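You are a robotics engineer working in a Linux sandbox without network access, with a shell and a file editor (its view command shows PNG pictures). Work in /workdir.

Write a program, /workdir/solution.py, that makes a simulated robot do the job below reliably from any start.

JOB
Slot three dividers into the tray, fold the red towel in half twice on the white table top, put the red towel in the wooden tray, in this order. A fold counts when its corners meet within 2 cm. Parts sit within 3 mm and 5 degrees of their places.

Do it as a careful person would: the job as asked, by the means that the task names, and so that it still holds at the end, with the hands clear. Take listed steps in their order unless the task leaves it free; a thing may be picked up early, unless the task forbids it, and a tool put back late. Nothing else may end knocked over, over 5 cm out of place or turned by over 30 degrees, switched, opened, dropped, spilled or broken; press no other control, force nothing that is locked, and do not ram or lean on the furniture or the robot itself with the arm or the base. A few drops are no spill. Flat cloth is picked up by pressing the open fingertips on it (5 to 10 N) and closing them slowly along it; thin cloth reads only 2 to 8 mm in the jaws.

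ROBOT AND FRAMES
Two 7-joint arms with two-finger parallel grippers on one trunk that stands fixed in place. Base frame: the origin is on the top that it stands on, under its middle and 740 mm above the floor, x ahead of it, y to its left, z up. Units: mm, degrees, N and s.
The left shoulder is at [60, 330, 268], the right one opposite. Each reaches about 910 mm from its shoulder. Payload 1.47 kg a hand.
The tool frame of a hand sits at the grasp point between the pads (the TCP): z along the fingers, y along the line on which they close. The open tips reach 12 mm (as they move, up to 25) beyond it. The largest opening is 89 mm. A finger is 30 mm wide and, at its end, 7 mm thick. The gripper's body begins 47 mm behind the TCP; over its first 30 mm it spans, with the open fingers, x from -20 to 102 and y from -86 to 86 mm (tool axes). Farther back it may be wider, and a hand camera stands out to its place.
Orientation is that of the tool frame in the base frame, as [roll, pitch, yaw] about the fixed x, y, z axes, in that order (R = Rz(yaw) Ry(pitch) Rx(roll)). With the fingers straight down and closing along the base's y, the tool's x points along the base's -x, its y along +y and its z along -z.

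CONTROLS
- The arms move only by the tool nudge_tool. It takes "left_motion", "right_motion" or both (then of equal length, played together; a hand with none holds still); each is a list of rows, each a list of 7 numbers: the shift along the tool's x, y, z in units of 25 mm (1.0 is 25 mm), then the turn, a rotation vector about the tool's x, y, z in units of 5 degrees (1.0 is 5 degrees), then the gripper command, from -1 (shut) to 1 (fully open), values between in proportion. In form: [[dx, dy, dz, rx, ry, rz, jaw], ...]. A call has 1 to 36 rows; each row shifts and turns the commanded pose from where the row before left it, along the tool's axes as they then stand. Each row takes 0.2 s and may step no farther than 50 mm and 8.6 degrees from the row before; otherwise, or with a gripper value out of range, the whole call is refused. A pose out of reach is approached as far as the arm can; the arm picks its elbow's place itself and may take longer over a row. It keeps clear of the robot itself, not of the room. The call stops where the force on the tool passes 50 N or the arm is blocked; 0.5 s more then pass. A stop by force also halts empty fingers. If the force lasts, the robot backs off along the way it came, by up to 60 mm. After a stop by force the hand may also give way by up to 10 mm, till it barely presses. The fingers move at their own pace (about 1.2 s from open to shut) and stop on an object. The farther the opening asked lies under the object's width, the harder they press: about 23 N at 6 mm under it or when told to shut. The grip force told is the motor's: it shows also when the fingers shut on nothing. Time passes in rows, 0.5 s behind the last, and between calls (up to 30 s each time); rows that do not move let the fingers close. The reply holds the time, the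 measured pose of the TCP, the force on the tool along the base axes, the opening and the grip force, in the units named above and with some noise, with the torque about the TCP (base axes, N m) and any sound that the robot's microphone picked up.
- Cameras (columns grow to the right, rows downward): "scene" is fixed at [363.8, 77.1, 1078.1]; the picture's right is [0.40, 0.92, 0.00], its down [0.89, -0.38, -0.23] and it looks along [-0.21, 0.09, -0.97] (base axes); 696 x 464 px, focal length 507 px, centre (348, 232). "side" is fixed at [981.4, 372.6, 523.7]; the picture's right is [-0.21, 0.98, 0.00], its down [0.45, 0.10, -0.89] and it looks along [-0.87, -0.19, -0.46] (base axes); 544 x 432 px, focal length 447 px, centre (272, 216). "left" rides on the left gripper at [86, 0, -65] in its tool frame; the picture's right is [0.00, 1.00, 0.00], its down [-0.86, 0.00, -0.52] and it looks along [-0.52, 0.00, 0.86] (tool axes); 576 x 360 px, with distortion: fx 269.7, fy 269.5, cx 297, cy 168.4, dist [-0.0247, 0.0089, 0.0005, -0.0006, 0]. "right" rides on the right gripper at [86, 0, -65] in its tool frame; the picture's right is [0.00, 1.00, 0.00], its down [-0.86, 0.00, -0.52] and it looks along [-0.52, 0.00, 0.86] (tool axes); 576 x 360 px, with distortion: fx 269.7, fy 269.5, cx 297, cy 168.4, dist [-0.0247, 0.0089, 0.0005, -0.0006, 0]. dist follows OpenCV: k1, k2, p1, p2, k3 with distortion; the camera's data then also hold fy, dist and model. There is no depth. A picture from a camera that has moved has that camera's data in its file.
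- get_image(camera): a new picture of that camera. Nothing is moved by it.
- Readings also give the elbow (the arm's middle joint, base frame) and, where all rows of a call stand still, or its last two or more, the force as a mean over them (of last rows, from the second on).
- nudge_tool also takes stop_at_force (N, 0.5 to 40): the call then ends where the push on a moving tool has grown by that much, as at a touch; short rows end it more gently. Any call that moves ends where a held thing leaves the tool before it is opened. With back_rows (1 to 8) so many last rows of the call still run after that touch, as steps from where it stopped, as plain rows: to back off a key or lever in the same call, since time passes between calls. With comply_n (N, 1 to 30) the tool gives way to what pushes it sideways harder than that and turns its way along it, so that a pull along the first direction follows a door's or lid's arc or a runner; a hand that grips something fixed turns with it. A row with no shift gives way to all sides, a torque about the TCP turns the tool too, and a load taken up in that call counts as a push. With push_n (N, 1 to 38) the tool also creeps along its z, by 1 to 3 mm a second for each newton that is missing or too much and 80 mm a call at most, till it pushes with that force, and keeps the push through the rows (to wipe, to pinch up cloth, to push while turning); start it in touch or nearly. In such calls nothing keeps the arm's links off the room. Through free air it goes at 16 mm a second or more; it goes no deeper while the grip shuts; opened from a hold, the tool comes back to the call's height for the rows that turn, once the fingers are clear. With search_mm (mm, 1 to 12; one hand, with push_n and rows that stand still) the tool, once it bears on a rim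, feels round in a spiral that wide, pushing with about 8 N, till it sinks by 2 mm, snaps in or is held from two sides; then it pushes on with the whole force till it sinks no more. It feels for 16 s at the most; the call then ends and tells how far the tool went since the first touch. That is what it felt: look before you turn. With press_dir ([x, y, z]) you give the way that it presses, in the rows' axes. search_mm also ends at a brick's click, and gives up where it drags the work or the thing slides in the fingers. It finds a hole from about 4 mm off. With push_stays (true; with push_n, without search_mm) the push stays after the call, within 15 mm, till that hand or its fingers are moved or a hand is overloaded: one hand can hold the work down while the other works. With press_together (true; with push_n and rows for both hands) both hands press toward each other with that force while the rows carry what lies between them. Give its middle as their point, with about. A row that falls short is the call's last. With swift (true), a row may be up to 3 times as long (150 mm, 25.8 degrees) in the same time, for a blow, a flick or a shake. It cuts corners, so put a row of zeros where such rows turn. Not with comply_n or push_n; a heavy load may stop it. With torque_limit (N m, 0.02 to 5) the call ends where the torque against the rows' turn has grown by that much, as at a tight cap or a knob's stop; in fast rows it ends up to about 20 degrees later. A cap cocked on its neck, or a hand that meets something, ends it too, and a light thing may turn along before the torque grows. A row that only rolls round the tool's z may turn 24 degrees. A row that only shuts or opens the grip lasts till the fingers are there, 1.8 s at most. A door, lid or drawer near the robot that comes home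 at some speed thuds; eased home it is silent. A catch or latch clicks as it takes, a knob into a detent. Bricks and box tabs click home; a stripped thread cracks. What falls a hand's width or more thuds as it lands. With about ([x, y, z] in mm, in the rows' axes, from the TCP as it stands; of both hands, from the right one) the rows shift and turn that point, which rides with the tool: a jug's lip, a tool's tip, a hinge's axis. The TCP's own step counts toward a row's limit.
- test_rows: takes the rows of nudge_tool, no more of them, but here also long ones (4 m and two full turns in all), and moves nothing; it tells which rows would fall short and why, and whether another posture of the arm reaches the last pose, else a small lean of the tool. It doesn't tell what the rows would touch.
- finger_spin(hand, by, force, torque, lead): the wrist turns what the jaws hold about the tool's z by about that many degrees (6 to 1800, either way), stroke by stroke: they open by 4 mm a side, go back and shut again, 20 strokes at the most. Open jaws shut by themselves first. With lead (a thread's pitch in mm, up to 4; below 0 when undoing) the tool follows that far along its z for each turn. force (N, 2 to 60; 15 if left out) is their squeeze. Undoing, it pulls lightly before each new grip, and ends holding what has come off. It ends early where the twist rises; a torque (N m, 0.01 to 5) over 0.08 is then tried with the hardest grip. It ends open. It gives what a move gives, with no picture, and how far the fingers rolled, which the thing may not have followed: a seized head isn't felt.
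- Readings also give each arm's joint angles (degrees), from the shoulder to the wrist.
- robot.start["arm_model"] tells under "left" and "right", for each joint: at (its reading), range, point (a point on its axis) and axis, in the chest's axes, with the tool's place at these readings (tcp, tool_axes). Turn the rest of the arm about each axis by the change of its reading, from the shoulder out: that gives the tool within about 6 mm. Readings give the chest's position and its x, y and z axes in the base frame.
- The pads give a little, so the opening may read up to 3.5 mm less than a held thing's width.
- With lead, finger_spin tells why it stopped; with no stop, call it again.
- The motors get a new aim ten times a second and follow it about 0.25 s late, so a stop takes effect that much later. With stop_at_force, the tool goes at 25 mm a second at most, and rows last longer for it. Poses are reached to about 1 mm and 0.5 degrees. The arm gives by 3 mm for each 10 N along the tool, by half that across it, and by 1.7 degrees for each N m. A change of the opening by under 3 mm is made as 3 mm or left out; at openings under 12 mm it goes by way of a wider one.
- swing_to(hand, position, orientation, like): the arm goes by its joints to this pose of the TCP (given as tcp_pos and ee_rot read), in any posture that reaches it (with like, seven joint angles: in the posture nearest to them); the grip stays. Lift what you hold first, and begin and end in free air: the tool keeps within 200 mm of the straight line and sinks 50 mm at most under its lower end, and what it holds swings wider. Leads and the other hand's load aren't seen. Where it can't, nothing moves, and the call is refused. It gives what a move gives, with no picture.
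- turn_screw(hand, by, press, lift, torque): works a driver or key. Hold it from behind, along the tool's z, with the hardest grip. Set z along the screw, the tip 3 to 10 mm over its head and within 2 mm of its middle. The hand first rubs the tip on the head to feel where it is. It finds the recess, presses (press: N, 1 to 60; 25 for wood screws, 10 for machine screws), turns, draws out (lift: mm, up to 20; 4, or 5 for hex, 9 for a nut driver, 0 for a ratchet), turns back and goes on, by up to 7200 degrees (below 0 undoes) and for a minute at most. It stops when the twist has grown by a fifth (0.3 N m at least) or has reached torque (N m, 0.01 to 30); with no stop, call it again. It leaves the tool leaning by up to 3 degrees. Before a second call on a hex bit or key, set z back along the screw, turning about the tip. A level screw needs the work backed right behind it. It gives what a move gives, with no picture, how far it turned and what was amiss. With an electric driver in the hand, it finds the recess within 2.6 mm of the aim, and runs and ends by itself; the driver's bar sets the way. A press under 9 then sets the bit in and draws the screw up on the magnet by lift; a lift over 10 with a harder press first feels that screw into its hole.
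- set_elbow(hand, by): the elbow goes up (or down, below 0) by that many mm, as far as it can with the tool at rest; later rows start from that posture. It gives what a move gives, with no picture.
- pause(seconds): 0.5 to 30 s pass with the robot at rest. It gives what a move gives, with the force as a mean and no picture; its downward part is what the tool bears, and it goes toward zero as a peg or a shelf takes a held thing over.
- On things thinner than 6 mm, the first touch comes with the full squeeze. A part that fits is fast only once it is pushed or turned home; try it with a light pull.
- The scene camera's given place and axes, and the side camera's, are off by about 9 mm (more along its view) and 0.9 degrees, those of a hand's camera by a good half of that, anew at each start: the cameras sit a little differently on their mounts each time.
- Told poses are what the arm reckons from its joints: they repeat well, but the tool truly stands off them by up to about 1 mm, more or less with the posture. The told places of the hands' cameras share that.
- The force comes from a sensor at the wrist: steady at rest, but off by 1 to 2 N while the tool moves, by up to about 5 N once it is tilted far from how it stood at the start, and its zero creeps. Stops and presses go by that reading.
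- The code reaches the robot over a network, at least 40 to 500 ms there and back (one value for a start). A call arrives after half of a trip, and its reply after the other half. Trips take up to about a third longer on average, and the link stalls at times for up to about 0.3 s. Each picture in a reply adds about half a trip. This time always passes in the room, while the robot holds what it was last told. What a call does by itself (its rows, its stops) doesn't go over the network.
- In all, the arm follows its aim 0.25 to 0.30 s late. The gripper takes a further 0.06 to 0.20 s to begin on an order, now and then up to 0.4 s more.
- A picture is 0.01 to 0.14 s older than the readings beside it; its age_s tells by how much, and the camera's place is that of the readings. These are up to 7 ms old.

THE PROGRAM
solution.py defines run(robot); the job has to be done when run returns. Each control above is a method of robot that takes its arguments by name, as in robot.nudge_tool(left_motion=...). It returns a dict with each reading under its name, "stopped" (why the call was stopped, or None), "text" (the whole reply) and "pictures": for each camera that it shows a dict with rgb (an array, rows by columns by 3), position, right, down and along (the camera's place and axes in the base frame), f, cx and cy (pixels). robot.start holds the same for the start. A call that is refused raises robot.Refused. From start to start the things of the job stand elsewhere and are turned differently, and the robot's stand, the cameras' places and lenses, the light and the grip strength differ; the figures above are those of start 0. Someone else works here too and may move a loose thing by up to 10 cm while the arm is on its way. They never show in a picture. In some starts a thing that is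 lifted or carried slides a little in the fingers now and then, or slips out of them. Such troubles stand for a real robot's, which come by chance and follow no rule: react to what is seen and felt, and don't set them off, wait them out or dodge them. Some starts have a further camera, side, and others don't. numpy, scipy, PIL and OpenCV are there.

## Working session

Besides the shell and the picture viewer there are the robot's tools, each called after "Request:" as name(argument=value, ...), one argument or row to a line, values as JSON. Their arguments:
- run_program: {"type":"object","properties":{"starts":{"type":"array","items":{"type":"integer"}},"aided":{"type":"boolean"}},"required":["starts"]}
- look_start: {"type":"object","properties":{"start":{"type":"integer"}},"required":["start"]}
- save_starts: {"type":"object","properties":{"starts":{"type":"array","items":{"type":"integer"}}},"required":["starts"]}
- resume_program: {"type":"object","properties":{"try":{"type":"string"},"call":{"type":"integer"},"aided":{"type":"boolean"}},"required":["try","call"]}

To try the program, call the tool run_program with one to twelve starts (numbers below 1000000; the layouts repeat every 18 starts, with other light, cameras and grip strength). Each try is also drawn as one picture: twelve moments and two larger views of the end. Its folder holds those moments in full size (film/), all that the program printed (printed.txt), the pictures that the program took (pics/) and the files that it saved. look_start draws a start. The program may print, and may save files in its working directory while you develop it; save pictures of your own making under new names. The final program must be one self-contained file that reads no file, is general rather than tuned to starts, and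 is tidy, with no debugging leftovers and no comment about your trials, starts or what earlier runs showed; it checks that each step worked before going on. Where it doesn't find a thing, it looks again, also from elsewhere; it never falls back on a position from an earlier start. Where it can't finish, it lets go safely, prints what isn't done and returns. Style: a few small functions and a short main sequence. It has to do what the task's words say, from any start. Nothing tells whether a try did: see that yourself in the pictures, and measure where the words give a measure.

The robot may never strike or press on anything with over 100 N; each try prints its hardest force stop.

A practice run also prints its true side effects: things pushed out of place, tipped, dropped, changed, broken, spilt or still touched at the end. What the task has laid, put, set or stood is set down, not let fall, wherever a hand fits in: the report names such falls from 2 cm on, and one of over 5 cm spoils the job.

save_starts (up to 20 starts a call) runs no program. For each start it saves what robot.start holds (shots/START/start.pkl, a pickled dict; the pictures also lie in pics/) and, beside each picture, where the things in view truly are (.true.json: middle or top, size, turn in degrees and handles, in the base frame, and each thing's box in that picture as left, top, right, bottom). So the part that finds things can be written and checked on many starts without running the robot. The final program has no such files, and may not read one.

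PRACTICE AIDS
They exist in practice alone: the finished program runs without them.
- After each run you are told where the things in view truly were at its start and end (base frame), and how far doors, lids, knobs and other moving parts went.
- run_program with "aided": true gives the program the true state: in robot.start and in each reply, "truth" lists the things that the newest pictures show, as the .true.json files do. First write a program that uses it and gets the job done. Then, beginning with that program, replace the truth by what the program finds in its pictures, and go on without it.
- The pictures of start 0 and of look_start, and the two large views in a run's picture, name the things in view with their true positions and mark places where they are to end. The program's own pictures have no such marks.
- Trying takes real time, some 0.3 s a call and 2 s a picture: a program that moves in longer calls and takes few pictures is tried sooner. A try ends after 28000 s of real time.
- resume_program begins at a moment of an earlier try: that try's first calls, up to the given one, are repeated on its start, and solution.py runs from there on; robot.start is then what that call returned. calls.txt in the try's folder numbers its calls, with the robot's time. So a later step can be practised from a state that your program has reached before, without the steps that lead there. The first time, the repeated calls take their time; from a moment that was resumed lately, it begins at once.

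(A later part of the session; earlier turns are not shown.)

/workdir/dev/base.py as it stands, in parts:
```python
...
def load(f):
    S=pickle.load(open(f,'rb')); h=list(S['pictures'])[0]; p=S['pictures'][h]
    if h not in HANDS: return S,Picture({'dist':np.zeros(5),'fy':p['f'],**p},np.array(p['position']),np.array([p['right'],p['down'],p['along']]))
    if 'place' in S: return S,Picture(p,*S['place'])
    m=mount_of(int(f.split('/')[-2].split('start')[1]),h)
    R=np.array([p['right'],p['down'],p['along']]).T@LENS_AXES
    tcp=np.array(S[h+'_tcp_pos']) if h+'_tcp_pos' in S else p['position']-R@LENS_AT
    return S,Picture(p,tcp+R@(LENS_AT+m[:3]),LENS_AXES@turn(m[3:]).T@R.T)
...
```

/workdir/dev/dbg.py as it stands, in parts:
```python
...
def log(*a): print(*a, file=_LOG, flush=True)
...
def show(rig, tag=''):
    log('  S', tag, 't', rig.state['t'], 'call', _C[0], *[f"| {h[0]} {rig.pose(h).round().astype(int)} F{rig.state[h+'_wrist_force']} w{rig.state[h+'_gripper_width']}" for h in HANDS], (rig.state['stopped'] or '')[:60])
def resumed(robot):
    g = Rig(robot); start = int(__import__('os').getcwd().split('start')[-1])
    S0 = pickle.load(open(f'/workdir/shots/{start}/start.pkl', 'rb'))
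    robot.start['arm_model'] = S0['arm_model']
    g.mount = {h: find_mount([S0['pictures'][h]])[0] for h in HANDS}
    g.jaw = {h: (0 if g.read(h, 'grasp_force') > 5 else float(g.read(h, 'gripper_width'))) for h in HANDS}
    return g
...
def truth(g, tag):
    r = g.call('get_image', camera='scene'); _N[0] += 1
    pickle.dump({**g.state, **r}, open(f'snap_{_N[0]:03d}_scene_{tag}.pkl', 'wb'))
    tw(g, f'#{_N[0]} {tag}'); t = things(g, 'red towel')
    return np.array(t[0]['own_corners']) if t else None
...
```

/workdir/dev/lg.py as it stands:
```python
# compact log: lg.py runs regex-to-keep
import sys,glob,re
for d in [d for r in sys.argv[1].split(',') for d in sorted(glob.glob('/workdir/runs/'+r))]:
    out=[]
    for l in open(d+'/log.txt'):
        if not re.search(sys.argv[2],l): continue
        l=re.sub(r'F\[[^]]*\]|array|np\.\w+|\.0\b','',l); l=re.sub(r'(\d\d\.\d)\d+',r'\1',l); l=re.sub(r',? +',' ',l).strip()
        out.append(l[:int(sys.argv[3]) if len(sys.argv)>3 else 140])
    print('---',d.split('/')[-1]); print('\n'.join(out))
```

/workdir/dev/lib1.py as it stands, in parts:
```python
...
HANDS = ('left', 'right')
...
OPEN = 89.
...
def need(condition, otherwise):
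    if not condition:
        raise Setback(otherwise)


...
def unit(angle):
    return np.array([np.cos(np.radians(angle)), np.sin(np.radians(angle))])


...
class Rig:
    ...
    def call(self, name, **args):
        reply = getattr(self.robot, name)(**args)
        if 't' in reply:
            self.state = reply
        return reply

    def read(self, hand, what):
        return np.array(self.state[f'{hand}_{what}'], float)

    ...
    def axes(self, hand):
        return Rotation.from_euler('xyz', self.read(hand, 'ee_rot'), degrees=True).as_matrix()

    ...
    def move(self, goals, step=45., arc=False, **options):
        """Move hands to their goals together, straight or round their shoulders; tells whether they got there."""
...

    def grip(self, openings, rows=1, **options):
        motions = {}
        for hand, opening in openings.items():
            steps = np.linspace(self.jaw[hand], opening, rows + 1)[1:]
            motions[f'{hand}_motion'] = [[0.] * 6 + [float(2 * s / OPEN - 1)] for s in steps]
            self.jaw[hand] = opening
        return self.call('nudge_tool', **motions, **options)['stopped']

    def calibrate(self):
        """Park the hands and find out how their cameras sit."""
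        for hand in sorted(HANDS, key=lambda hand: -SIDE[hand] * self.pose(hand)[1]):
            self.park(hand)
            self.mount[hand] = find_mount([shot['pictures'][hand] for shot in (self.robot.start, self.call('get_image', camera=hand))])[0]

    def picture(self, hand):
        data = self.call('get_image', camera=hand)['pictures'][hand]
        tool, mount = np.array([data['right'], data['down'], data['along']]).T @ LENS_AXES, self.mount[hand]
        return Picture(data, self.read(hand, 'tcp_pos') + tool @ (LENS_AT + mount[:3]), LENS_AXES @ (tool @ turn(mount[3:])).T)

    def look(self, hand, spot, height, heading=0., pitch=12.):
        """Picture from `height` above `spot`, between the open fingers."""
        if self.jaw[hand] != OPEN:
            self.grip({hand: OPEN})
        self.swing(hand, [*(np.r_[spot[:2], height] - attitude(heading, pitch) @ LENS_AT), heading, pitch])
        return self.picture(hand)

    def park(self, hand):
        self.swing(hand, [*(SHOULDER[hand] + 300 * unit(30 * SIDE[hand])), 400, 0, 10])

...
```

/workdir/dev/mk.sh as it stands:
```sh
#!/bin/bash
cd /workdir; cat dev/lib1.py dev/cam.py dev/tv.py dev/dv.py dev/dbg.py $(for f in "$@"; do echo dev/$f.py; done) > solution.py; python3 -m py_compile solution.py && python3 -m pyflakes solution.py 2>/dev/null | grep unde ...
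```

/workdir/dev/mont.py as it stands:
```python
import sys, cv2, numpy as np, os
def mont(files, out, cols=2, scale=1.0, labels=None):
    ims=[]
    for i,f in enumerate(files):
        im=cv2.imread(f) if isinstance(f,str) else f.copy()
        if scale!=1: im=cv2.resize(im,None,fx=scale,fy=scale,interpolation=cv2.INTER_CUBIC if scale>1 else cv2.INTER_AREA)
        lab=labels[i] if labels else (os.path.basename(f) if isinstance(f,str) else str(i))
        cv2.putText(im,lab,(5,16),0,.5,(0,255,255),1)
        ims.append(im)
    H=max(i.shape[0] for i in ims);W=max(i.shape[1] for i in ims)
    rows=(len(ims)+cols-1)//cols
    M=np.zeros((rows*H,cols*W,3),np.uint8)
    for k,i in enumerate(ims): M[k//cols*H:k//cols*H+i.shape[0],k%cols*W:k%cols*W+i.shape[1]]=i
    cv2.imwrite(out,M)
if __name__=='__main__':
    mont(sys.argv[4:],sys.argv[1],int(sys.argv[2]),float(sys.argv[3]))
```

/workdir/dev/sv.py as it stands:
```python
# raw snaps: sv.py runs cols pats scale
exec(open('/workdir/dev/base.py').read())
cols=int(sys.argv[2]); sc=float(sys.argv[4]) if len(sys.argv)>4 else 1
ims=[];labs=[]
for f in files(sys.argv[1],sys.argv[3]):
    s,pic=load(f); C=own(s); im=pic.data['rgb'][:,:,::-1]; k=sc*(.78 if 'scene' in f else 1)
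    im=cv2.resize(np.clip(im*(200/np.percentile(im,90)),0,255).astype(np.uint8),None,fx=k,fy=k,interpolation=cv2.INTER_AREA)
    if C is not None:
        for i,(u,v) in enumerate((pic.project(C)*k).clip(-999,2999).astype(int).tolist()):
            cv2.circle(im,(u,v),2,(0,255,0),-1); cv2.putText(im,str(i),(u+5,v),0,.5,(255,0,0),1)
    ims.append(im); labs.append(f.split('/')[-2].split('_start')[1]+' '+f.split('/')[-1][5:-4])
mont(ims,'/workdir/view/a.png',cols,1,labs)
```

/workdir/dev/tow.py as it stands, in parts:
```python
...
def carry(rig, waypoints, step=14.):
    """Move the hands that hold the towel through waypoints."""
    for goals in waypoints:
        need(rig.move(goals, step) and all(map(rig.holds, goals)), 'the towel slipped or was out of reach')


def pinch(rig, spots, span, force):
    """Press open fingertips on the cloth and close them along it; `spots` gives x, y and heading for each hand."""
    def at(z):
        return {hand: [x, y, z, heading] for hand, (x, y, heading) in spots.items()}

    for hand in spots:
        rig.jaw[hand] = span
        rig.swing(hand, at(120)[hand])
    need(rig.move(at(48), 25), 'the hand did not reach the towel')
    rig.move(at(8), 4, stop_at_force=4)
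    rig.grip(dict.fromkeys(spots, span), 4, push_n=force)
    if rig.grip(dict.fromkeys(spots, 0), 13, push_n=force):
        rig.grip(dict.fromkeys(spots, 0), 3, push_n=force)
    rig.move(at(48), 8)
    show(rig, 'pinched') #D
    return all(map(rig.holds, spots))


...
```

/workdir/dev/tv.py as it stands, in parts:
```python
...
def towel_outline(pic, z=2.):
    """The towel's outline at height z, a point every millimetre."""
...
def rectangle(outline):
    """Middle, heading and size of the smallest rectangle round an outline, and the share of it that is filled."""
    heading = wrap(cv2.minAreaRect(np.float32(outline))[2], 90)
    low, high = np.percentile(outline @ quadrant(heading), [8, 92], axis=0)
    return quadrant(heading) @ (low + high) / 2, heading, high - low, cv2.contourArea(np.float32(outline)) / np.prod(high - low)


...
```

View /workdir/view/a.png

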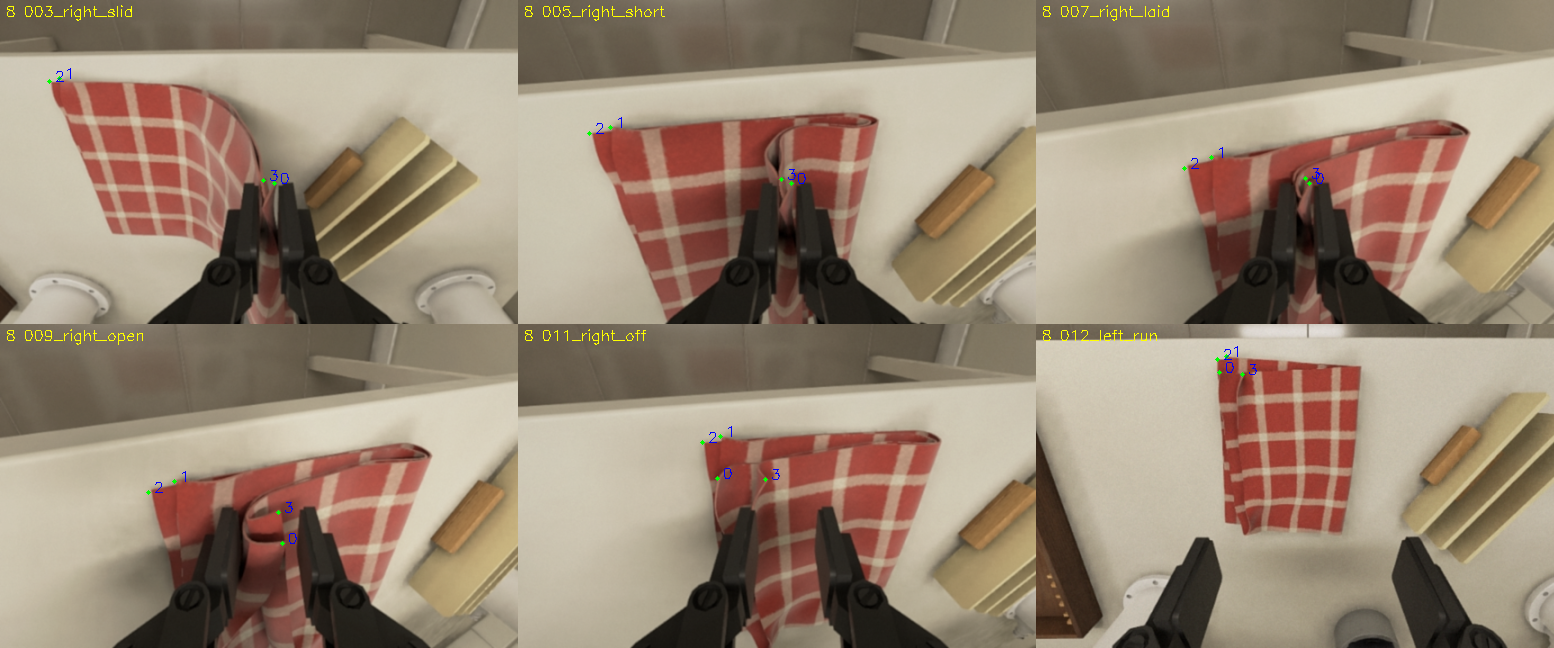

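```bash
cd /workdir; cat > dev/xr.py <<'E'
def outer_corner(outline, ways):
    way = outline @ ways
    tip = way[way.sum(1).argmax()]
    return ways @ np.percentile(way[np.linalg.norm(way - tip, axis=1) < 35], 85, axis=0)

def second_fold(rig, side):
    near, far = HANDS[::side]
    out = {near: -1, far: 1}
    outline = towel_outline(rig.look(near, [380, 80 * side], 300), 3)
    ends = {hand: outer_corner(outline, np.diag([out[hand], -side])) for hand in out}
    log('ends', ends)
    need(pinch(rig, {hand: [*(ends[hand] + [-16 * out[hand], 22 * side]), 90 - 90 * out[hand]] for hand in out}, 46, 7), 'missed')
    truth(rig, 'pinched')
    span = ends[far][0] - ends[near][0] - 32
    aim = {near: np.array([208., 195 * side]), far: np.array([208. + span, 195 * side])}

    def at(short, z, roll=0):
        return {hand: [*(aim[hand] - [0, short * side]), z, 90 - 90 * out[hand], 0, -roll * side * out[hand] * (1 if hand == far else .5)] for hand in out}

    carry(rig, [at(190, 100), at(205, 170), at(160, 143)])
    for short, z in ((160, 143), (90, 85)):
        carry(rig, [at(short, z)], 10)
        seen = {hand: outer_corner(towel_outline(rig.picture(hand)), np.diag([out[hand], side])) for hand in out}
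        log('seen', seen)
        aim = {far: seen[far] - [16, 0], near: np.array([seen[far][0] - 16 - span, seen[near][1]])}
    carry(rig, [at(65, 60, 15), at(40, 38, 25)], 8)
    truth(rig, 'laid'); rig.picture(far, 'laid'); show(rig)
    rig.grip(dict.fromkeys(HANDS, 30), 3)
    rig.move(at(35, 80, 10), 10)
    rig.grip(dict.fromkeys(HANDS, 0))
    rig.picture(far, 'off')
    rig.move(at(70, 70), 20); rig.move(at(68, 44), 12); rig.move(at(18, 37), 7)
    rig.picture(far, 'swept')
    rig.move(at(18, 24), 3, stop_at_force=4); show(rig, 'press')
    rig.move(at(18, 70), 12)
    rig.picture(far, 'ironed')
    rig.move(at(90, 220))
    rig.park(far)

def stow(rig, side, place):
    hand = HANDS[::side][0]
    centre, heading, size, _ = rectangle(towel_outline(rig.look(hand, [370, 110 * side], 300), 5))
    log('packet', centre, heading, size)
    spot = centre - (size[1] / 2 - 28) * unit(heading + 90 * side)
    need(pinch(rig, {hand: [*spot, heading + 180]}, 72, 5), 'the folded towel was not caught')
    truth(rig, 'pinched')
    def at(xy, z, h): return {hand: [*xy, z, h]}
    mid = np.array([290., 150 * side])
    for a in (0, 30, 60, 90, 120, 150, 180):
        h = 180 * side + a * side
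        carry(rig, [at(mid + [0, a / 3 * side] + (95 + a / 6) * unit(h + 90 * side), 55, h)], 14)
    truth(rig, 'turned'); rig.picture(hand, 'turned')
    carry(rig, [at([place[0], 390 * side], 100, 0), at([place[0], 470 * side], 100, 0)], 12)
    truth(rig, 'rim'); rig.picture(hand, 'rim')
    carry(rig, [at([place[0], 530 * side], 75, 0), at([place[0], 575 * side], 50, 0)], 10)
    truth(rig, 'in'); rig.picture(hand, 'in')
    carry(rig, [at([place[0], 610 * side], 42, 0)], 10)
    truth(rig, 'in'); rig.picture(hand, 'in')
    rig.grip({hand: 36}, 3)
    rig.move(at([place[0], 610 * side], 110, 0), 12)
    rig.look(hand, place + [40, 0], 280)

@guarded
def run(robot):
    rig = resumed(robot); rig.truth = robot.start.get('truth', [])
    second_fold(rig, 1)
    stow(rig, 1, np.array([275., 550]))
E
dev/mk.sh tow xr
```

```text
(no output)
```

Request:
resume_program(
  try="040_start8",
  call=169,
  aided=true,
)

```text
start 8: the program ran to its end; ended at 429 s after 74 calls; force stops 0; side effects: none; picture: runs/070_start8/film.png
truly, at the start (base frame, mm): tray divider middle [262.0, -159.0, 30.0], turned 145.0 degrees; tray divider middle [284.0, -126.0, 30.0], turned 145.0 degrees; tray divider middle [307.0, -93.0, 30.0], turned 145.0 degrees; red towel middle [210.0, 162.0, 20.0], its own corners [[270.0, 258.0, 1.0], [165.0, 260.0, 3.0], [83.0, 53.0, 1.0], [297.0, 104.0, 1.0]], 28% lying open; white table top top [100.0, 200.0, 0.0], turned 90.0 degrees; wooden tray top [274.0, 550.0, 6.0], turned 90.0 degrees; wooden tray middle [222.0, 550.0, 20.0], turned 90.0 degrees; slotted block middle [284.0, -126.0, 11.0], turned 145.0 degrees
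truly, at the end (base frame, mm): tray divider middle [262.0, -159.0, 30.0], turned 145.0 degrees; tray divider middle [284.0, -126.0, 30.0], turned 145.0 degrees; tray divider middle [307.0, -93.0, 30.0], turned 145.0 degrees; red towel middle [279.0, 562.0, 15.0], its own corners [[182.0, 498.0, 21.0], [181.0, 494.0, 9.0], [176.0, 452.0, 7.0], [190.0, 515.0, 27.0]], 26% lying open; white table top top [100.0, 200.0, 0.0], turned 90.0 degrees; wooden tray top [275.0, 550.0, 6.0], turned 90.0 degrees; wooden tray middle [222.0, 550.0, 20.0], turned 90.0 degrees
```

```bash
cd /workdir; python3 dev/lg.py '070*' . 200; python3 dev/sv.py '070*' 4 laid,off,swept,ironed,stow,left_turned,left_rim,left_in 0.7
```

```text
--- 070_start8
T #1 secondfold t 317.4 call 3 ([[415 -11 2] [416 312 1] [414 321 1] [415 -6 1]] 0.51 9 'spread' 332)
ends {'left': ([203. -7.]) 'right': ([414. -10.])}
S pinched t 340 call 11 | l [ 218 16 44 -180 0 0] w6.4 | r [397 9 44 0 0 0] w5.9
T #2 pinched t 340 call 12 ([[415 7 18] [424 280 1] [422 289 1] [413 8 14]] 0.44 37 'spread' 282)
T #3 secondfold t 346 call 17 ([[404 33 116] [409 184 1] [408 193 1] [402 34 113]] 0.3 135 'spread' 197)
T #4 secondfold t 346 call 18 ([[404 33 116] [409 184 1] [408 193 1] [402 34 113]] 0.3 135 'spread' 197)
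seen {'left': ([192. 196.]) 'right': ([406.4 193. ])}
T #5 secondfold t 349.2 call 20 ([[408 101 60] [409 184 1] [408 193 1] [406 102 56]] 0.27 79 'spread' 109)
T #6 secondfold t 349.2 call 21 ([[408 101 60] [409 184 1] [408 193 1] [406 102 56]] 0.27 79 'spread' 109)
seen {'left': ([192. 196.]) 'right': ([406.8 193. ])}
T #7 laid t 354.1 call 24 ([[408 141 15] [410 185 1] [408 194 1] [407 140 12]] 0.26 32 'spread' 55)
T #8 laid t 354.1 call 25 ([[408 141 15] [410 185 1] [408 194 1] [407 140 12]] 0.26 32 'spread' 55)
S t 354.1 call 25 | l [ 212 155 38 -180 0 12] w5.9 | r [391 152 38 0 0 -25] w5.9
T #9 off t 359.6 call 29 ([[408 183 17] [410 187 1] [408 194 1] [405 154 23]] 0.26 23 'spread' 45)
T #10 swept t 364.4 call 33 ([[409 185 14] [410 188 1] [408 194 1] [408 182 14]] 0.27 20 'spread' 17)
S press t 366.3 call 34 | l [213 177 29 180 0 0] w0 | r [391 176 30 0 0 0] w0 stopped in row 5 (left hand): the force on the tool changed
T #11 ironed t 367.8 call 36 ([[409 186 14] [410 189 1] [409 195 1] [406 182 45]] 0.27 45 'spread' 45)
T #12 stow t 380.4 call 42 ([[409 185 14] [410 189 1] [409 195 1] [410 171 21]] 0.27 21 'spread' 31)
packet [304.2 115.7] -2.438232421875 [207.5 159.1]
S pinched t 397.5 call 48 | l [301 66 46 178 0 0] w10.9 | r [ 320 -480 400 0 10 0] w0
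T #13 pinched t 397.5 call 49 ([[403 174 15] [405 177 2] [403 183 1] [394 153 21]] 0.23 45 'spread' 37)
T #14 turned t 409.4 call 57 ([[204 221 16] [202 217 3] [204 209 1] [212 242 21]] 0.22 55 'spread' 39)
T #15 turned t 409.4 call 58 ([[204 221 16] [202 217 3] [204 209 1] [212 242 21]] 0.22 55 'spread' 39)
T #16 rim t 413.9 call 61 ([[185 379 12] [182 376 3] [181 340 1] [193 390 16]] 0.21 100 'spread' 53)
T #17 rim t 413.9 call 62 ([[185 379 12] [182 376 3] [181 340 1] [193 390 16]] 0.21 100 'spread' 53)
T #18 in t 418.1 call 65 ([[181 465 21] [180 462 9] [176 451 39] [190 482 27]] 0.21 51 'spread' 36)
T #19 in t 418.1 call 66 ([[181 465 21] [180 462 9] [176 451 39] [190 482 27]] 0.21 51 'spread' 36)
T #20 in t 419.9 call 68 ([[182 494 21] [180 491 9] [176 451 20] [191 511 27]] 0.25 49 'spread' 62)
T #21 in t 419.9 call 69 ([[182 494 21] [180 491 9] [176 451 20] [191 511 27]] 0.25 49 'spread' 62)
T #22 stow t 428.7 call 74 ([[182 498 21] [181 494 9] [176 452 7] [190 515 27]] 0.26 47 'spread' 67)
```

View /workdir/view/a.png

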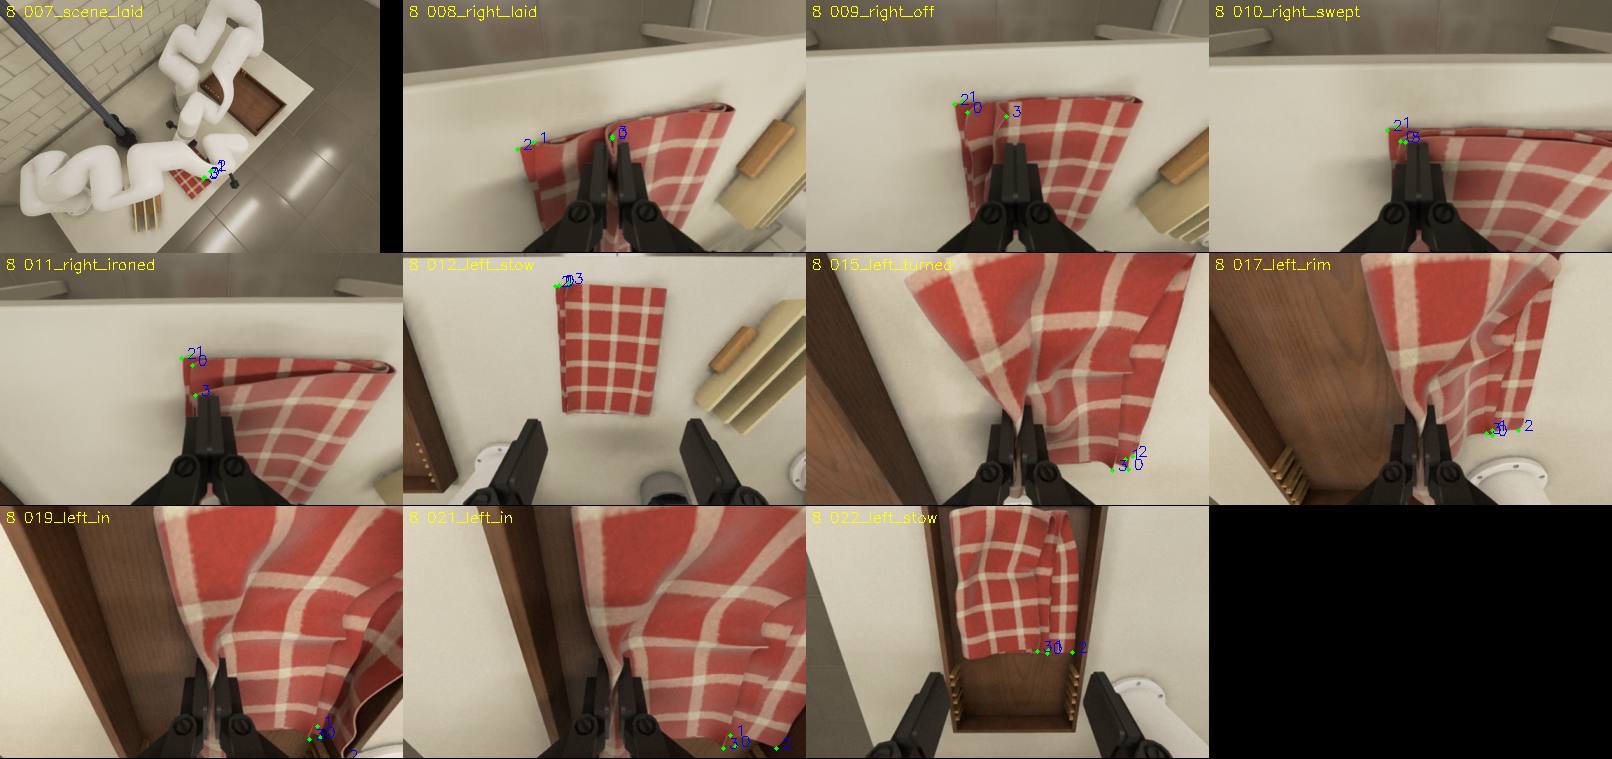

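```bash
cd /workdir; python3 - <<'E'
import re
s=open('dev/lib1.py').read()
old=s[s.index("    def grip(self"):s.index("    def calibrate")]
new='''    def grip(self, openings, rows=1, drift=(0., 0.), **options):
        """Set the jaws, while the hands shift by `drift` on the level."""
        motions = {}
        for hand, opening in openings.items():
            shift = np.r_[drift, 0] @ self.axes(hand) / 25 / rows
            steps = np.linspace(self.jaw[hand], opening, rows + 1)[1:]
            motions[f'{hand}_motion'] = [np.r_[shift, 0, 0, 0, 2 * s / OPEN - 1].tolist() for s in steps]
            self.jaw[hand] = opening
        return self.call('nudge_tool', **motions, **options)['stopped']

'''
open('dev/lib1.py','w').write(s.replace(old,new))
s=open('dev/tow.py').read()
s=s.replace("def pinch(rig, spots, span, force):","def pinch(rig, spots, span, force, toward=(0., 0.)):").replace("if rig.grip(dict.fromkeys(spots, 0), 13, push_n=force):","if rig.grip(dict.fromkeys(spots, 0), 13, np.multiply(toward, span / 2 - 2), push_n=force):")
open('dev/tow.py','w').write(s)
s=open('dev/xr.py').read()
s=s.replace("for hand in out}, 46, 7), 'missed')","for hand in out}, 46, 7, (0, side)), 'missed')")
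old=s[s.index("    rig.grip(dict.fromkeys(HANDS, 0))"):s.index("    rig.picture(far, 'ironed')")]
new='''    rig.grip(dict.fromkeys(HANDS, 16))
    rig.picture(far, 'off')
    rig.move(at(80, 70), 20); rig.move(at(76, 44), 12); rig.move(at(30, 39), 7); rig.move(at(0, 38), 7)
    rig.picture(far, 'swept'); rig.picture(near, 'swept')
    rig.move(at(0, 24), 3, stop_at_force=4); show(rig, 'press')
    rig.move(at(0, 70), 12)
    rig.picture(near, 'ironed')
'''
s=s.replace(old,new)
s=s.replace("72, 5), 'the folded","72, 6, unit(heading + 90 * side)), 'the folded").replace("    truth(rig, 'pinched')\n    def at(xy","    rig.picture(hand, 'spine')\n    def at(xy")
s=s.replace("(95 + a / 6)","(55 + a / 4)")
s=s.replace("carry(rig, [at([place[0], 530 * side], 75, 0), at([place[0], 575 * side], 50, 0)], 10)","carry(rig, [at([place[0], 510 * side], 80, 0), at([place[0], 545 * side], 60, 0)], 10)").replace("610 * side","575 * side")
open('dev/xr.py','w').write(s)
E
dev/mk.sh tow xr
```

```text
(no output)
```

Request:
resume_program(
  try="040_start8",
  call=169,
  aided=true,
)

```text
start 8: the program ran to its end; ended at 425 s after 77 calls; force stops 0; side effects: none; picture: runs/071_start8/film.png
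truly, at the start (base frame, mm): tray divider middle [262.0, -159.0, 30.0], turned 145.0 degrees; tray divider middle [284.0, -126.0, 30.0], turned 145.0 degrees; tray divider middle [307.0, -93.0, 30.0], turned 145.0 degrees; red towel middle [210.0, 162.0, 20.0], its own corners [[270.0, 258.0, 1.0], [165.0, 260.0, 3.0], [83.0, 53.0, 1.0], [297.0, 104.0, 1.0]], 28% lying open; white table top top [100.0, 200.0, 0.0], turned 90.0 degrees; wooden tray top [274.0, 550.0, 6.0], turned 90.0 degrees; wooden tray middle [222.0, 550.0, 20.0], turned 90.0 degrees; slotted block middle [284.0, -126.0, 11.0], turned 145.0 degrees
truly, at the end (base frame, mm): tray divider middle [262.0, -159.0, 30.0], turned 145.0 degrees; tray divider middle [284.0, -126.0, 30.0], turned 145.0 degrees; tray divider middle [307.0, -93.0, 30.0], turned 145.0 degrees; red towel middle [275.0, 538.0, 16.0], its own corners [[174.0, 479.0, 15.0], [174.0, 476.0, 9.0], [174.0, 479.0, 32.0], [175.0, 484.0, 27.0]], 22% lying open; white table top top [100.0, 200.0, 0.0], turned 90.0 degrees; wooden tray top [275.0, 550.0, 6.0], turned 90.0 degrees; wooden tray middle [222.0, 550.0, 20.0], turned 90.0 degrees
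```

```bash
cd /workdir; python3 dev/lg.py '071*' . 200 | awk '{k=$0; sub(/.*\(\[\[/,"",k); if (k!=p) print; p=k}'; python3 dev/sv.py '071*' 4 right_laid,off,swept,ironed,stow,spine,left_turned,left_rim,left_in 0.7
```

```text
--- 071_start8
T #1 secondfold t 317.4 call 3 ([[415 -11 2] [416 312 1] [414 321 1] [415 -6 1]] 0.51 9 'spread' 332)
ends {'left': ([203.3 -7. ]) 'right': ([414. -10.])}
S pinched t 338.1 call 11 | l [218 18 44 180 0 0] w5.9 | r [396 11 44 0 0 0] w9.2
T #2 pinched t 338.1 call 12 ([[413 8 19] [415 289 1] [412 300 1] [411 13 14]] 0.45 38 'spread' 292)
T #3 secondfold t 344.1 call 17 ([[404 32 117] [406 186 1] [403 197 1] [401 37 112]] 0.29 137 'spread' 201)
seen {'left': ([188.4 197. ]) 'right': ([402.8 196.8])}
T #5 secondfold t 347.3 call 20 ([[404 104 60] [406 186 1] [403 197 1] [402 108 55]] 0.27 79 'spread' 110)
T #6 secondfold t 347.3 call 21 ([[404 104 60] [406 186 1] [403 197 1] [401 108 55]] 0.27 79 'spread' 110)
seen {'left': ([188. 197.]) 'right': ([403.8 197. ])}
T #7 laid t 352.3 call 24 ([[403 144 15] [407 187 1] [404 197 1] [402 143 10]] 0.26 33 'spread' 54)
S t 352.3 call 25 | l [209 157 39 180 0 12] w5.9 | r [388 157 38 0 0 -25] w8.7
T #9 off t 357.3 call 29 ([[404 186 20] [407 187 1] [404 197 1] [400 157 23]] 0.26 23 'spread' 45)
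T #10 swept t 364 call 34 ([[407 199 10] [409 193 1] [405 202 1] [404 214 14]] 0.26 25 'spread' 25)
S press t 365.9 call 36 | l [209 197 31 180 0 0] w16 | r [388 198 31 0 0 0] w16 stopped in row 5 (right hand): the force on the tool changed
T #12 ironed t 367.4 call 38 ([[407 198 13] [409 194 1] [405 202 1] [403 213 45]] 0.26 45 'spread' 48)
T #14 stow t 380.7 call 45 ([[407 199 8] [409 194 1] [405 202 1] [408 194 23]] 0.25 27 'spread' 23)
packet [302.2 128.5] -1.4081268310546875 [208.2 158.8]
S pinched t 396.2 call 51 | l [299 80 44 179 0 0] w7.3 | r [ 321 -479 400 0 10 0] w16
T #15 spine t 396.2 call 52 ([[400 175 13] [403 177 2] [401 195 1] [401 168 22]] 0.22 50 'spread' 34)
T #16 turned t 407.5 call 60 ([[187 226 12] [183 226 2] [184 207 1] [187 232 22]] 0.22 62 'spread' 32)
T #18 rim t 412.3 call 64 ([[175 399 8] [173 398 4] [178 356 1] [175 396 15]] 0.2 106 'spread' 43)
T #20 in t 415.9 call 68 ([[169 464 16] [167 461 11] [170 485 32] [171 471 28]] 0.19 66 'spread' 32)
T #21 in t 415.9 call 69 ([[169 464 16] [167 461 11] [170 484 33] [171 470 28]] 0.18 66 'spread' 31)
T #22 in t 417.8 call 71 ([[174 479 15] [174 476 9] [174 480 32] [175 485 26]] 0.21 49 'spread' 23)
T #24 stow t 425.3 call 77 ([[174 479 15] [174 476 9] [174 479 32] [175 484 27]] 0.22 47 'spread' 23)
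```

```bash
cd /workdir; grep -n "toward" solution.py | grep -v '"""' | grep -v '#' | cut -c1-160; grep -n "46, 7\|72, 6" solution.py | cut -c1-200; sed -n 1,14p runs/071_start8/calls.txt | head -0; tail -80 runs/071_start8/calls.txt | head -16
```

```text
685:def pinch(rig, spots, span, force, toward=(0., 0.)):
696:    if rig.grip(dict.fromkeys(spots, 0), 13, np.multiply(toward, span / 2 - 2), push_n=force):
1014:    need(pinch(rig, {hand: [*(ends[hand] + [-16 * out[hand], 22 * side]), 90 - 90 * out[hand]] for hand in out}, 46, 7, (0, side)), 'missed')
1048:    need(pinch(rig, {hand: [*spot, heading + 180]}, 72, 6, unit(heading + 90 * side)), 'the folded towel was not caught')
167 313.4 s nudge_tool
168 314.9 s swing_to
169 315.0 s get_image
170 316.2 s nudge_tool
171 317.4 s swing_to
172 317.5 s get_image
173 321.9 s swing_to
174 324.4 s swing_to
175 326.1 s swing_to
176 328.8 s nudge_tool
177 331.1 s nudge_tool
178 332.8 s nudge_tool
179 336.7 s nudge_tool
180 338.1 s nudge_tool
181 338.2 s get_image
182 339.9 s nudge_tool
```

View /workdir/view/a.png

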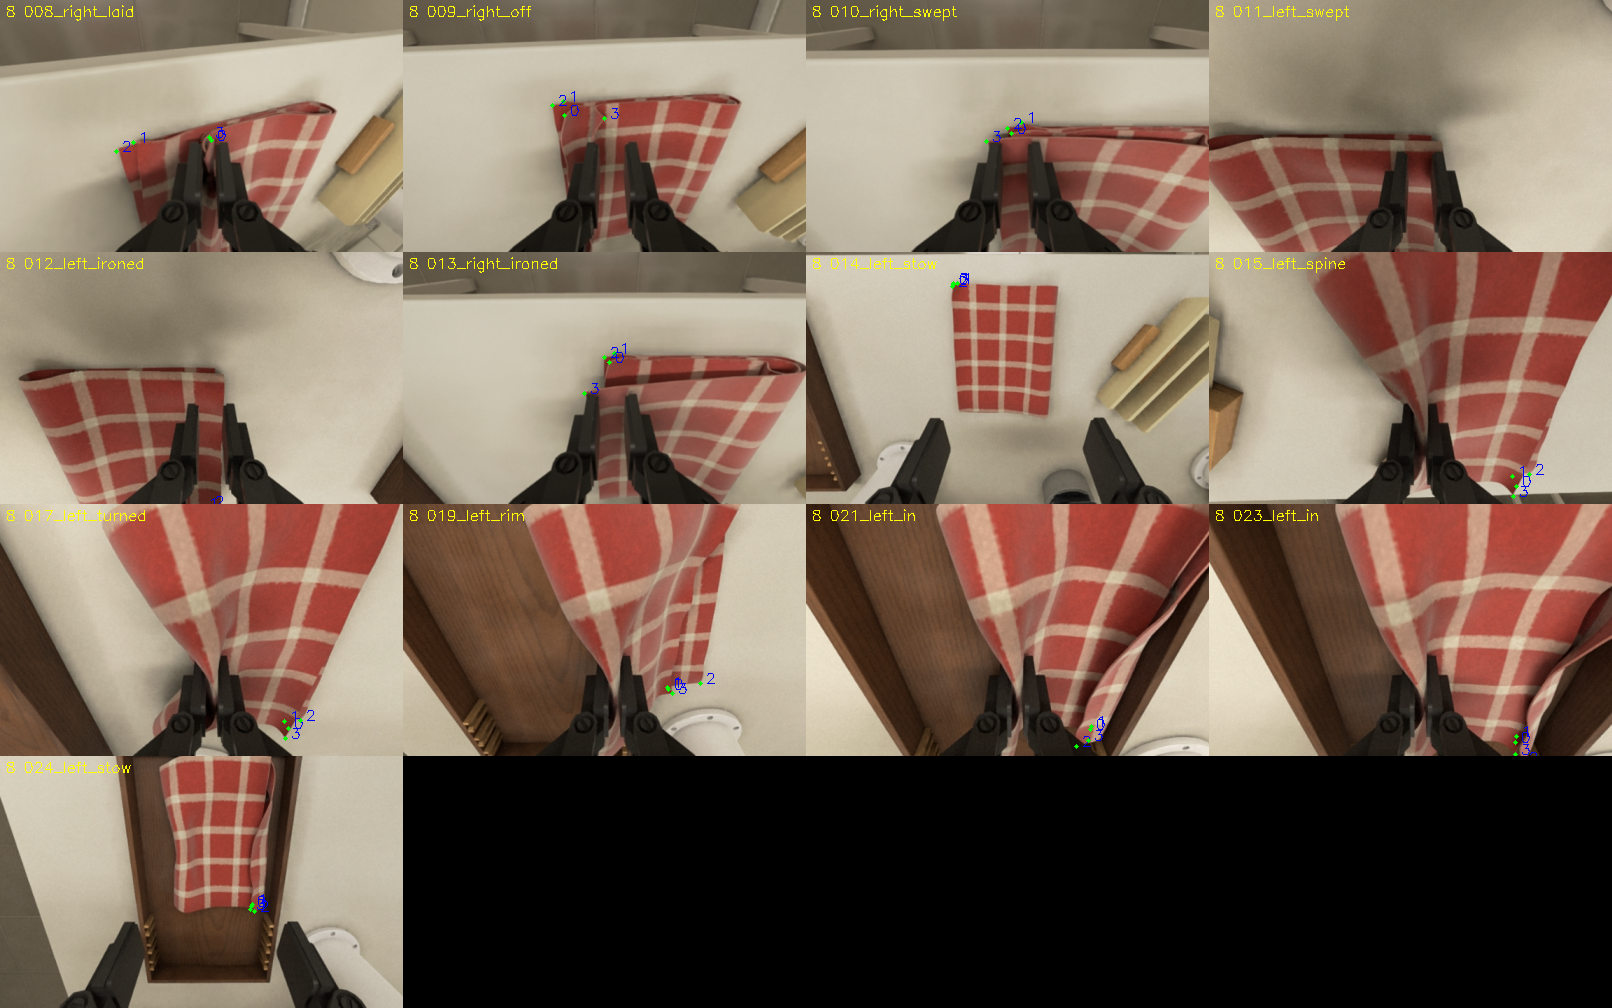

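```bash
cd /workdir; cat > dev/zz.py <<'E'
exec(open('/workdir/dev/base.py').read())
ims=[]
for f in sys.argv[2:]:
    f,box_=f.split('@'); f=glob.glob('/workdir/runs/'+f)[0]
    s,pic=load(f); im=pic.data['rgb'][:,:,::-1]; x0,y0,x1,y1=map(int,box_.split(','))
    im=np.clip(im*(210/np.percentile(im,90)),0,255).astype(np.uint8)[y0:y1,x0:x1]
    k=float(sys.argv[1])/im.shape[0]; ims.append(cv2.resize(im,None,fx=k,fy=k,interpolation=cv2.INTER_CUBIC)[:int(sys.argv[1])])
h=min(i.shape[0] for i in ims); cv2.imwrite('/workdir/view/a.png',np.hstack([i[:h] for i in ims]))
E
python3 dev/zz.py 560 '069*/snap_012*@170,30,280,250' '070*/snap_012*@190,30,290,250' '071*/snap_014*@190,30,290,250' '071*/snap_009*@190,120,370,300' '071*/snap_012*@220,150,380,330'
```

```text
(no output)
```

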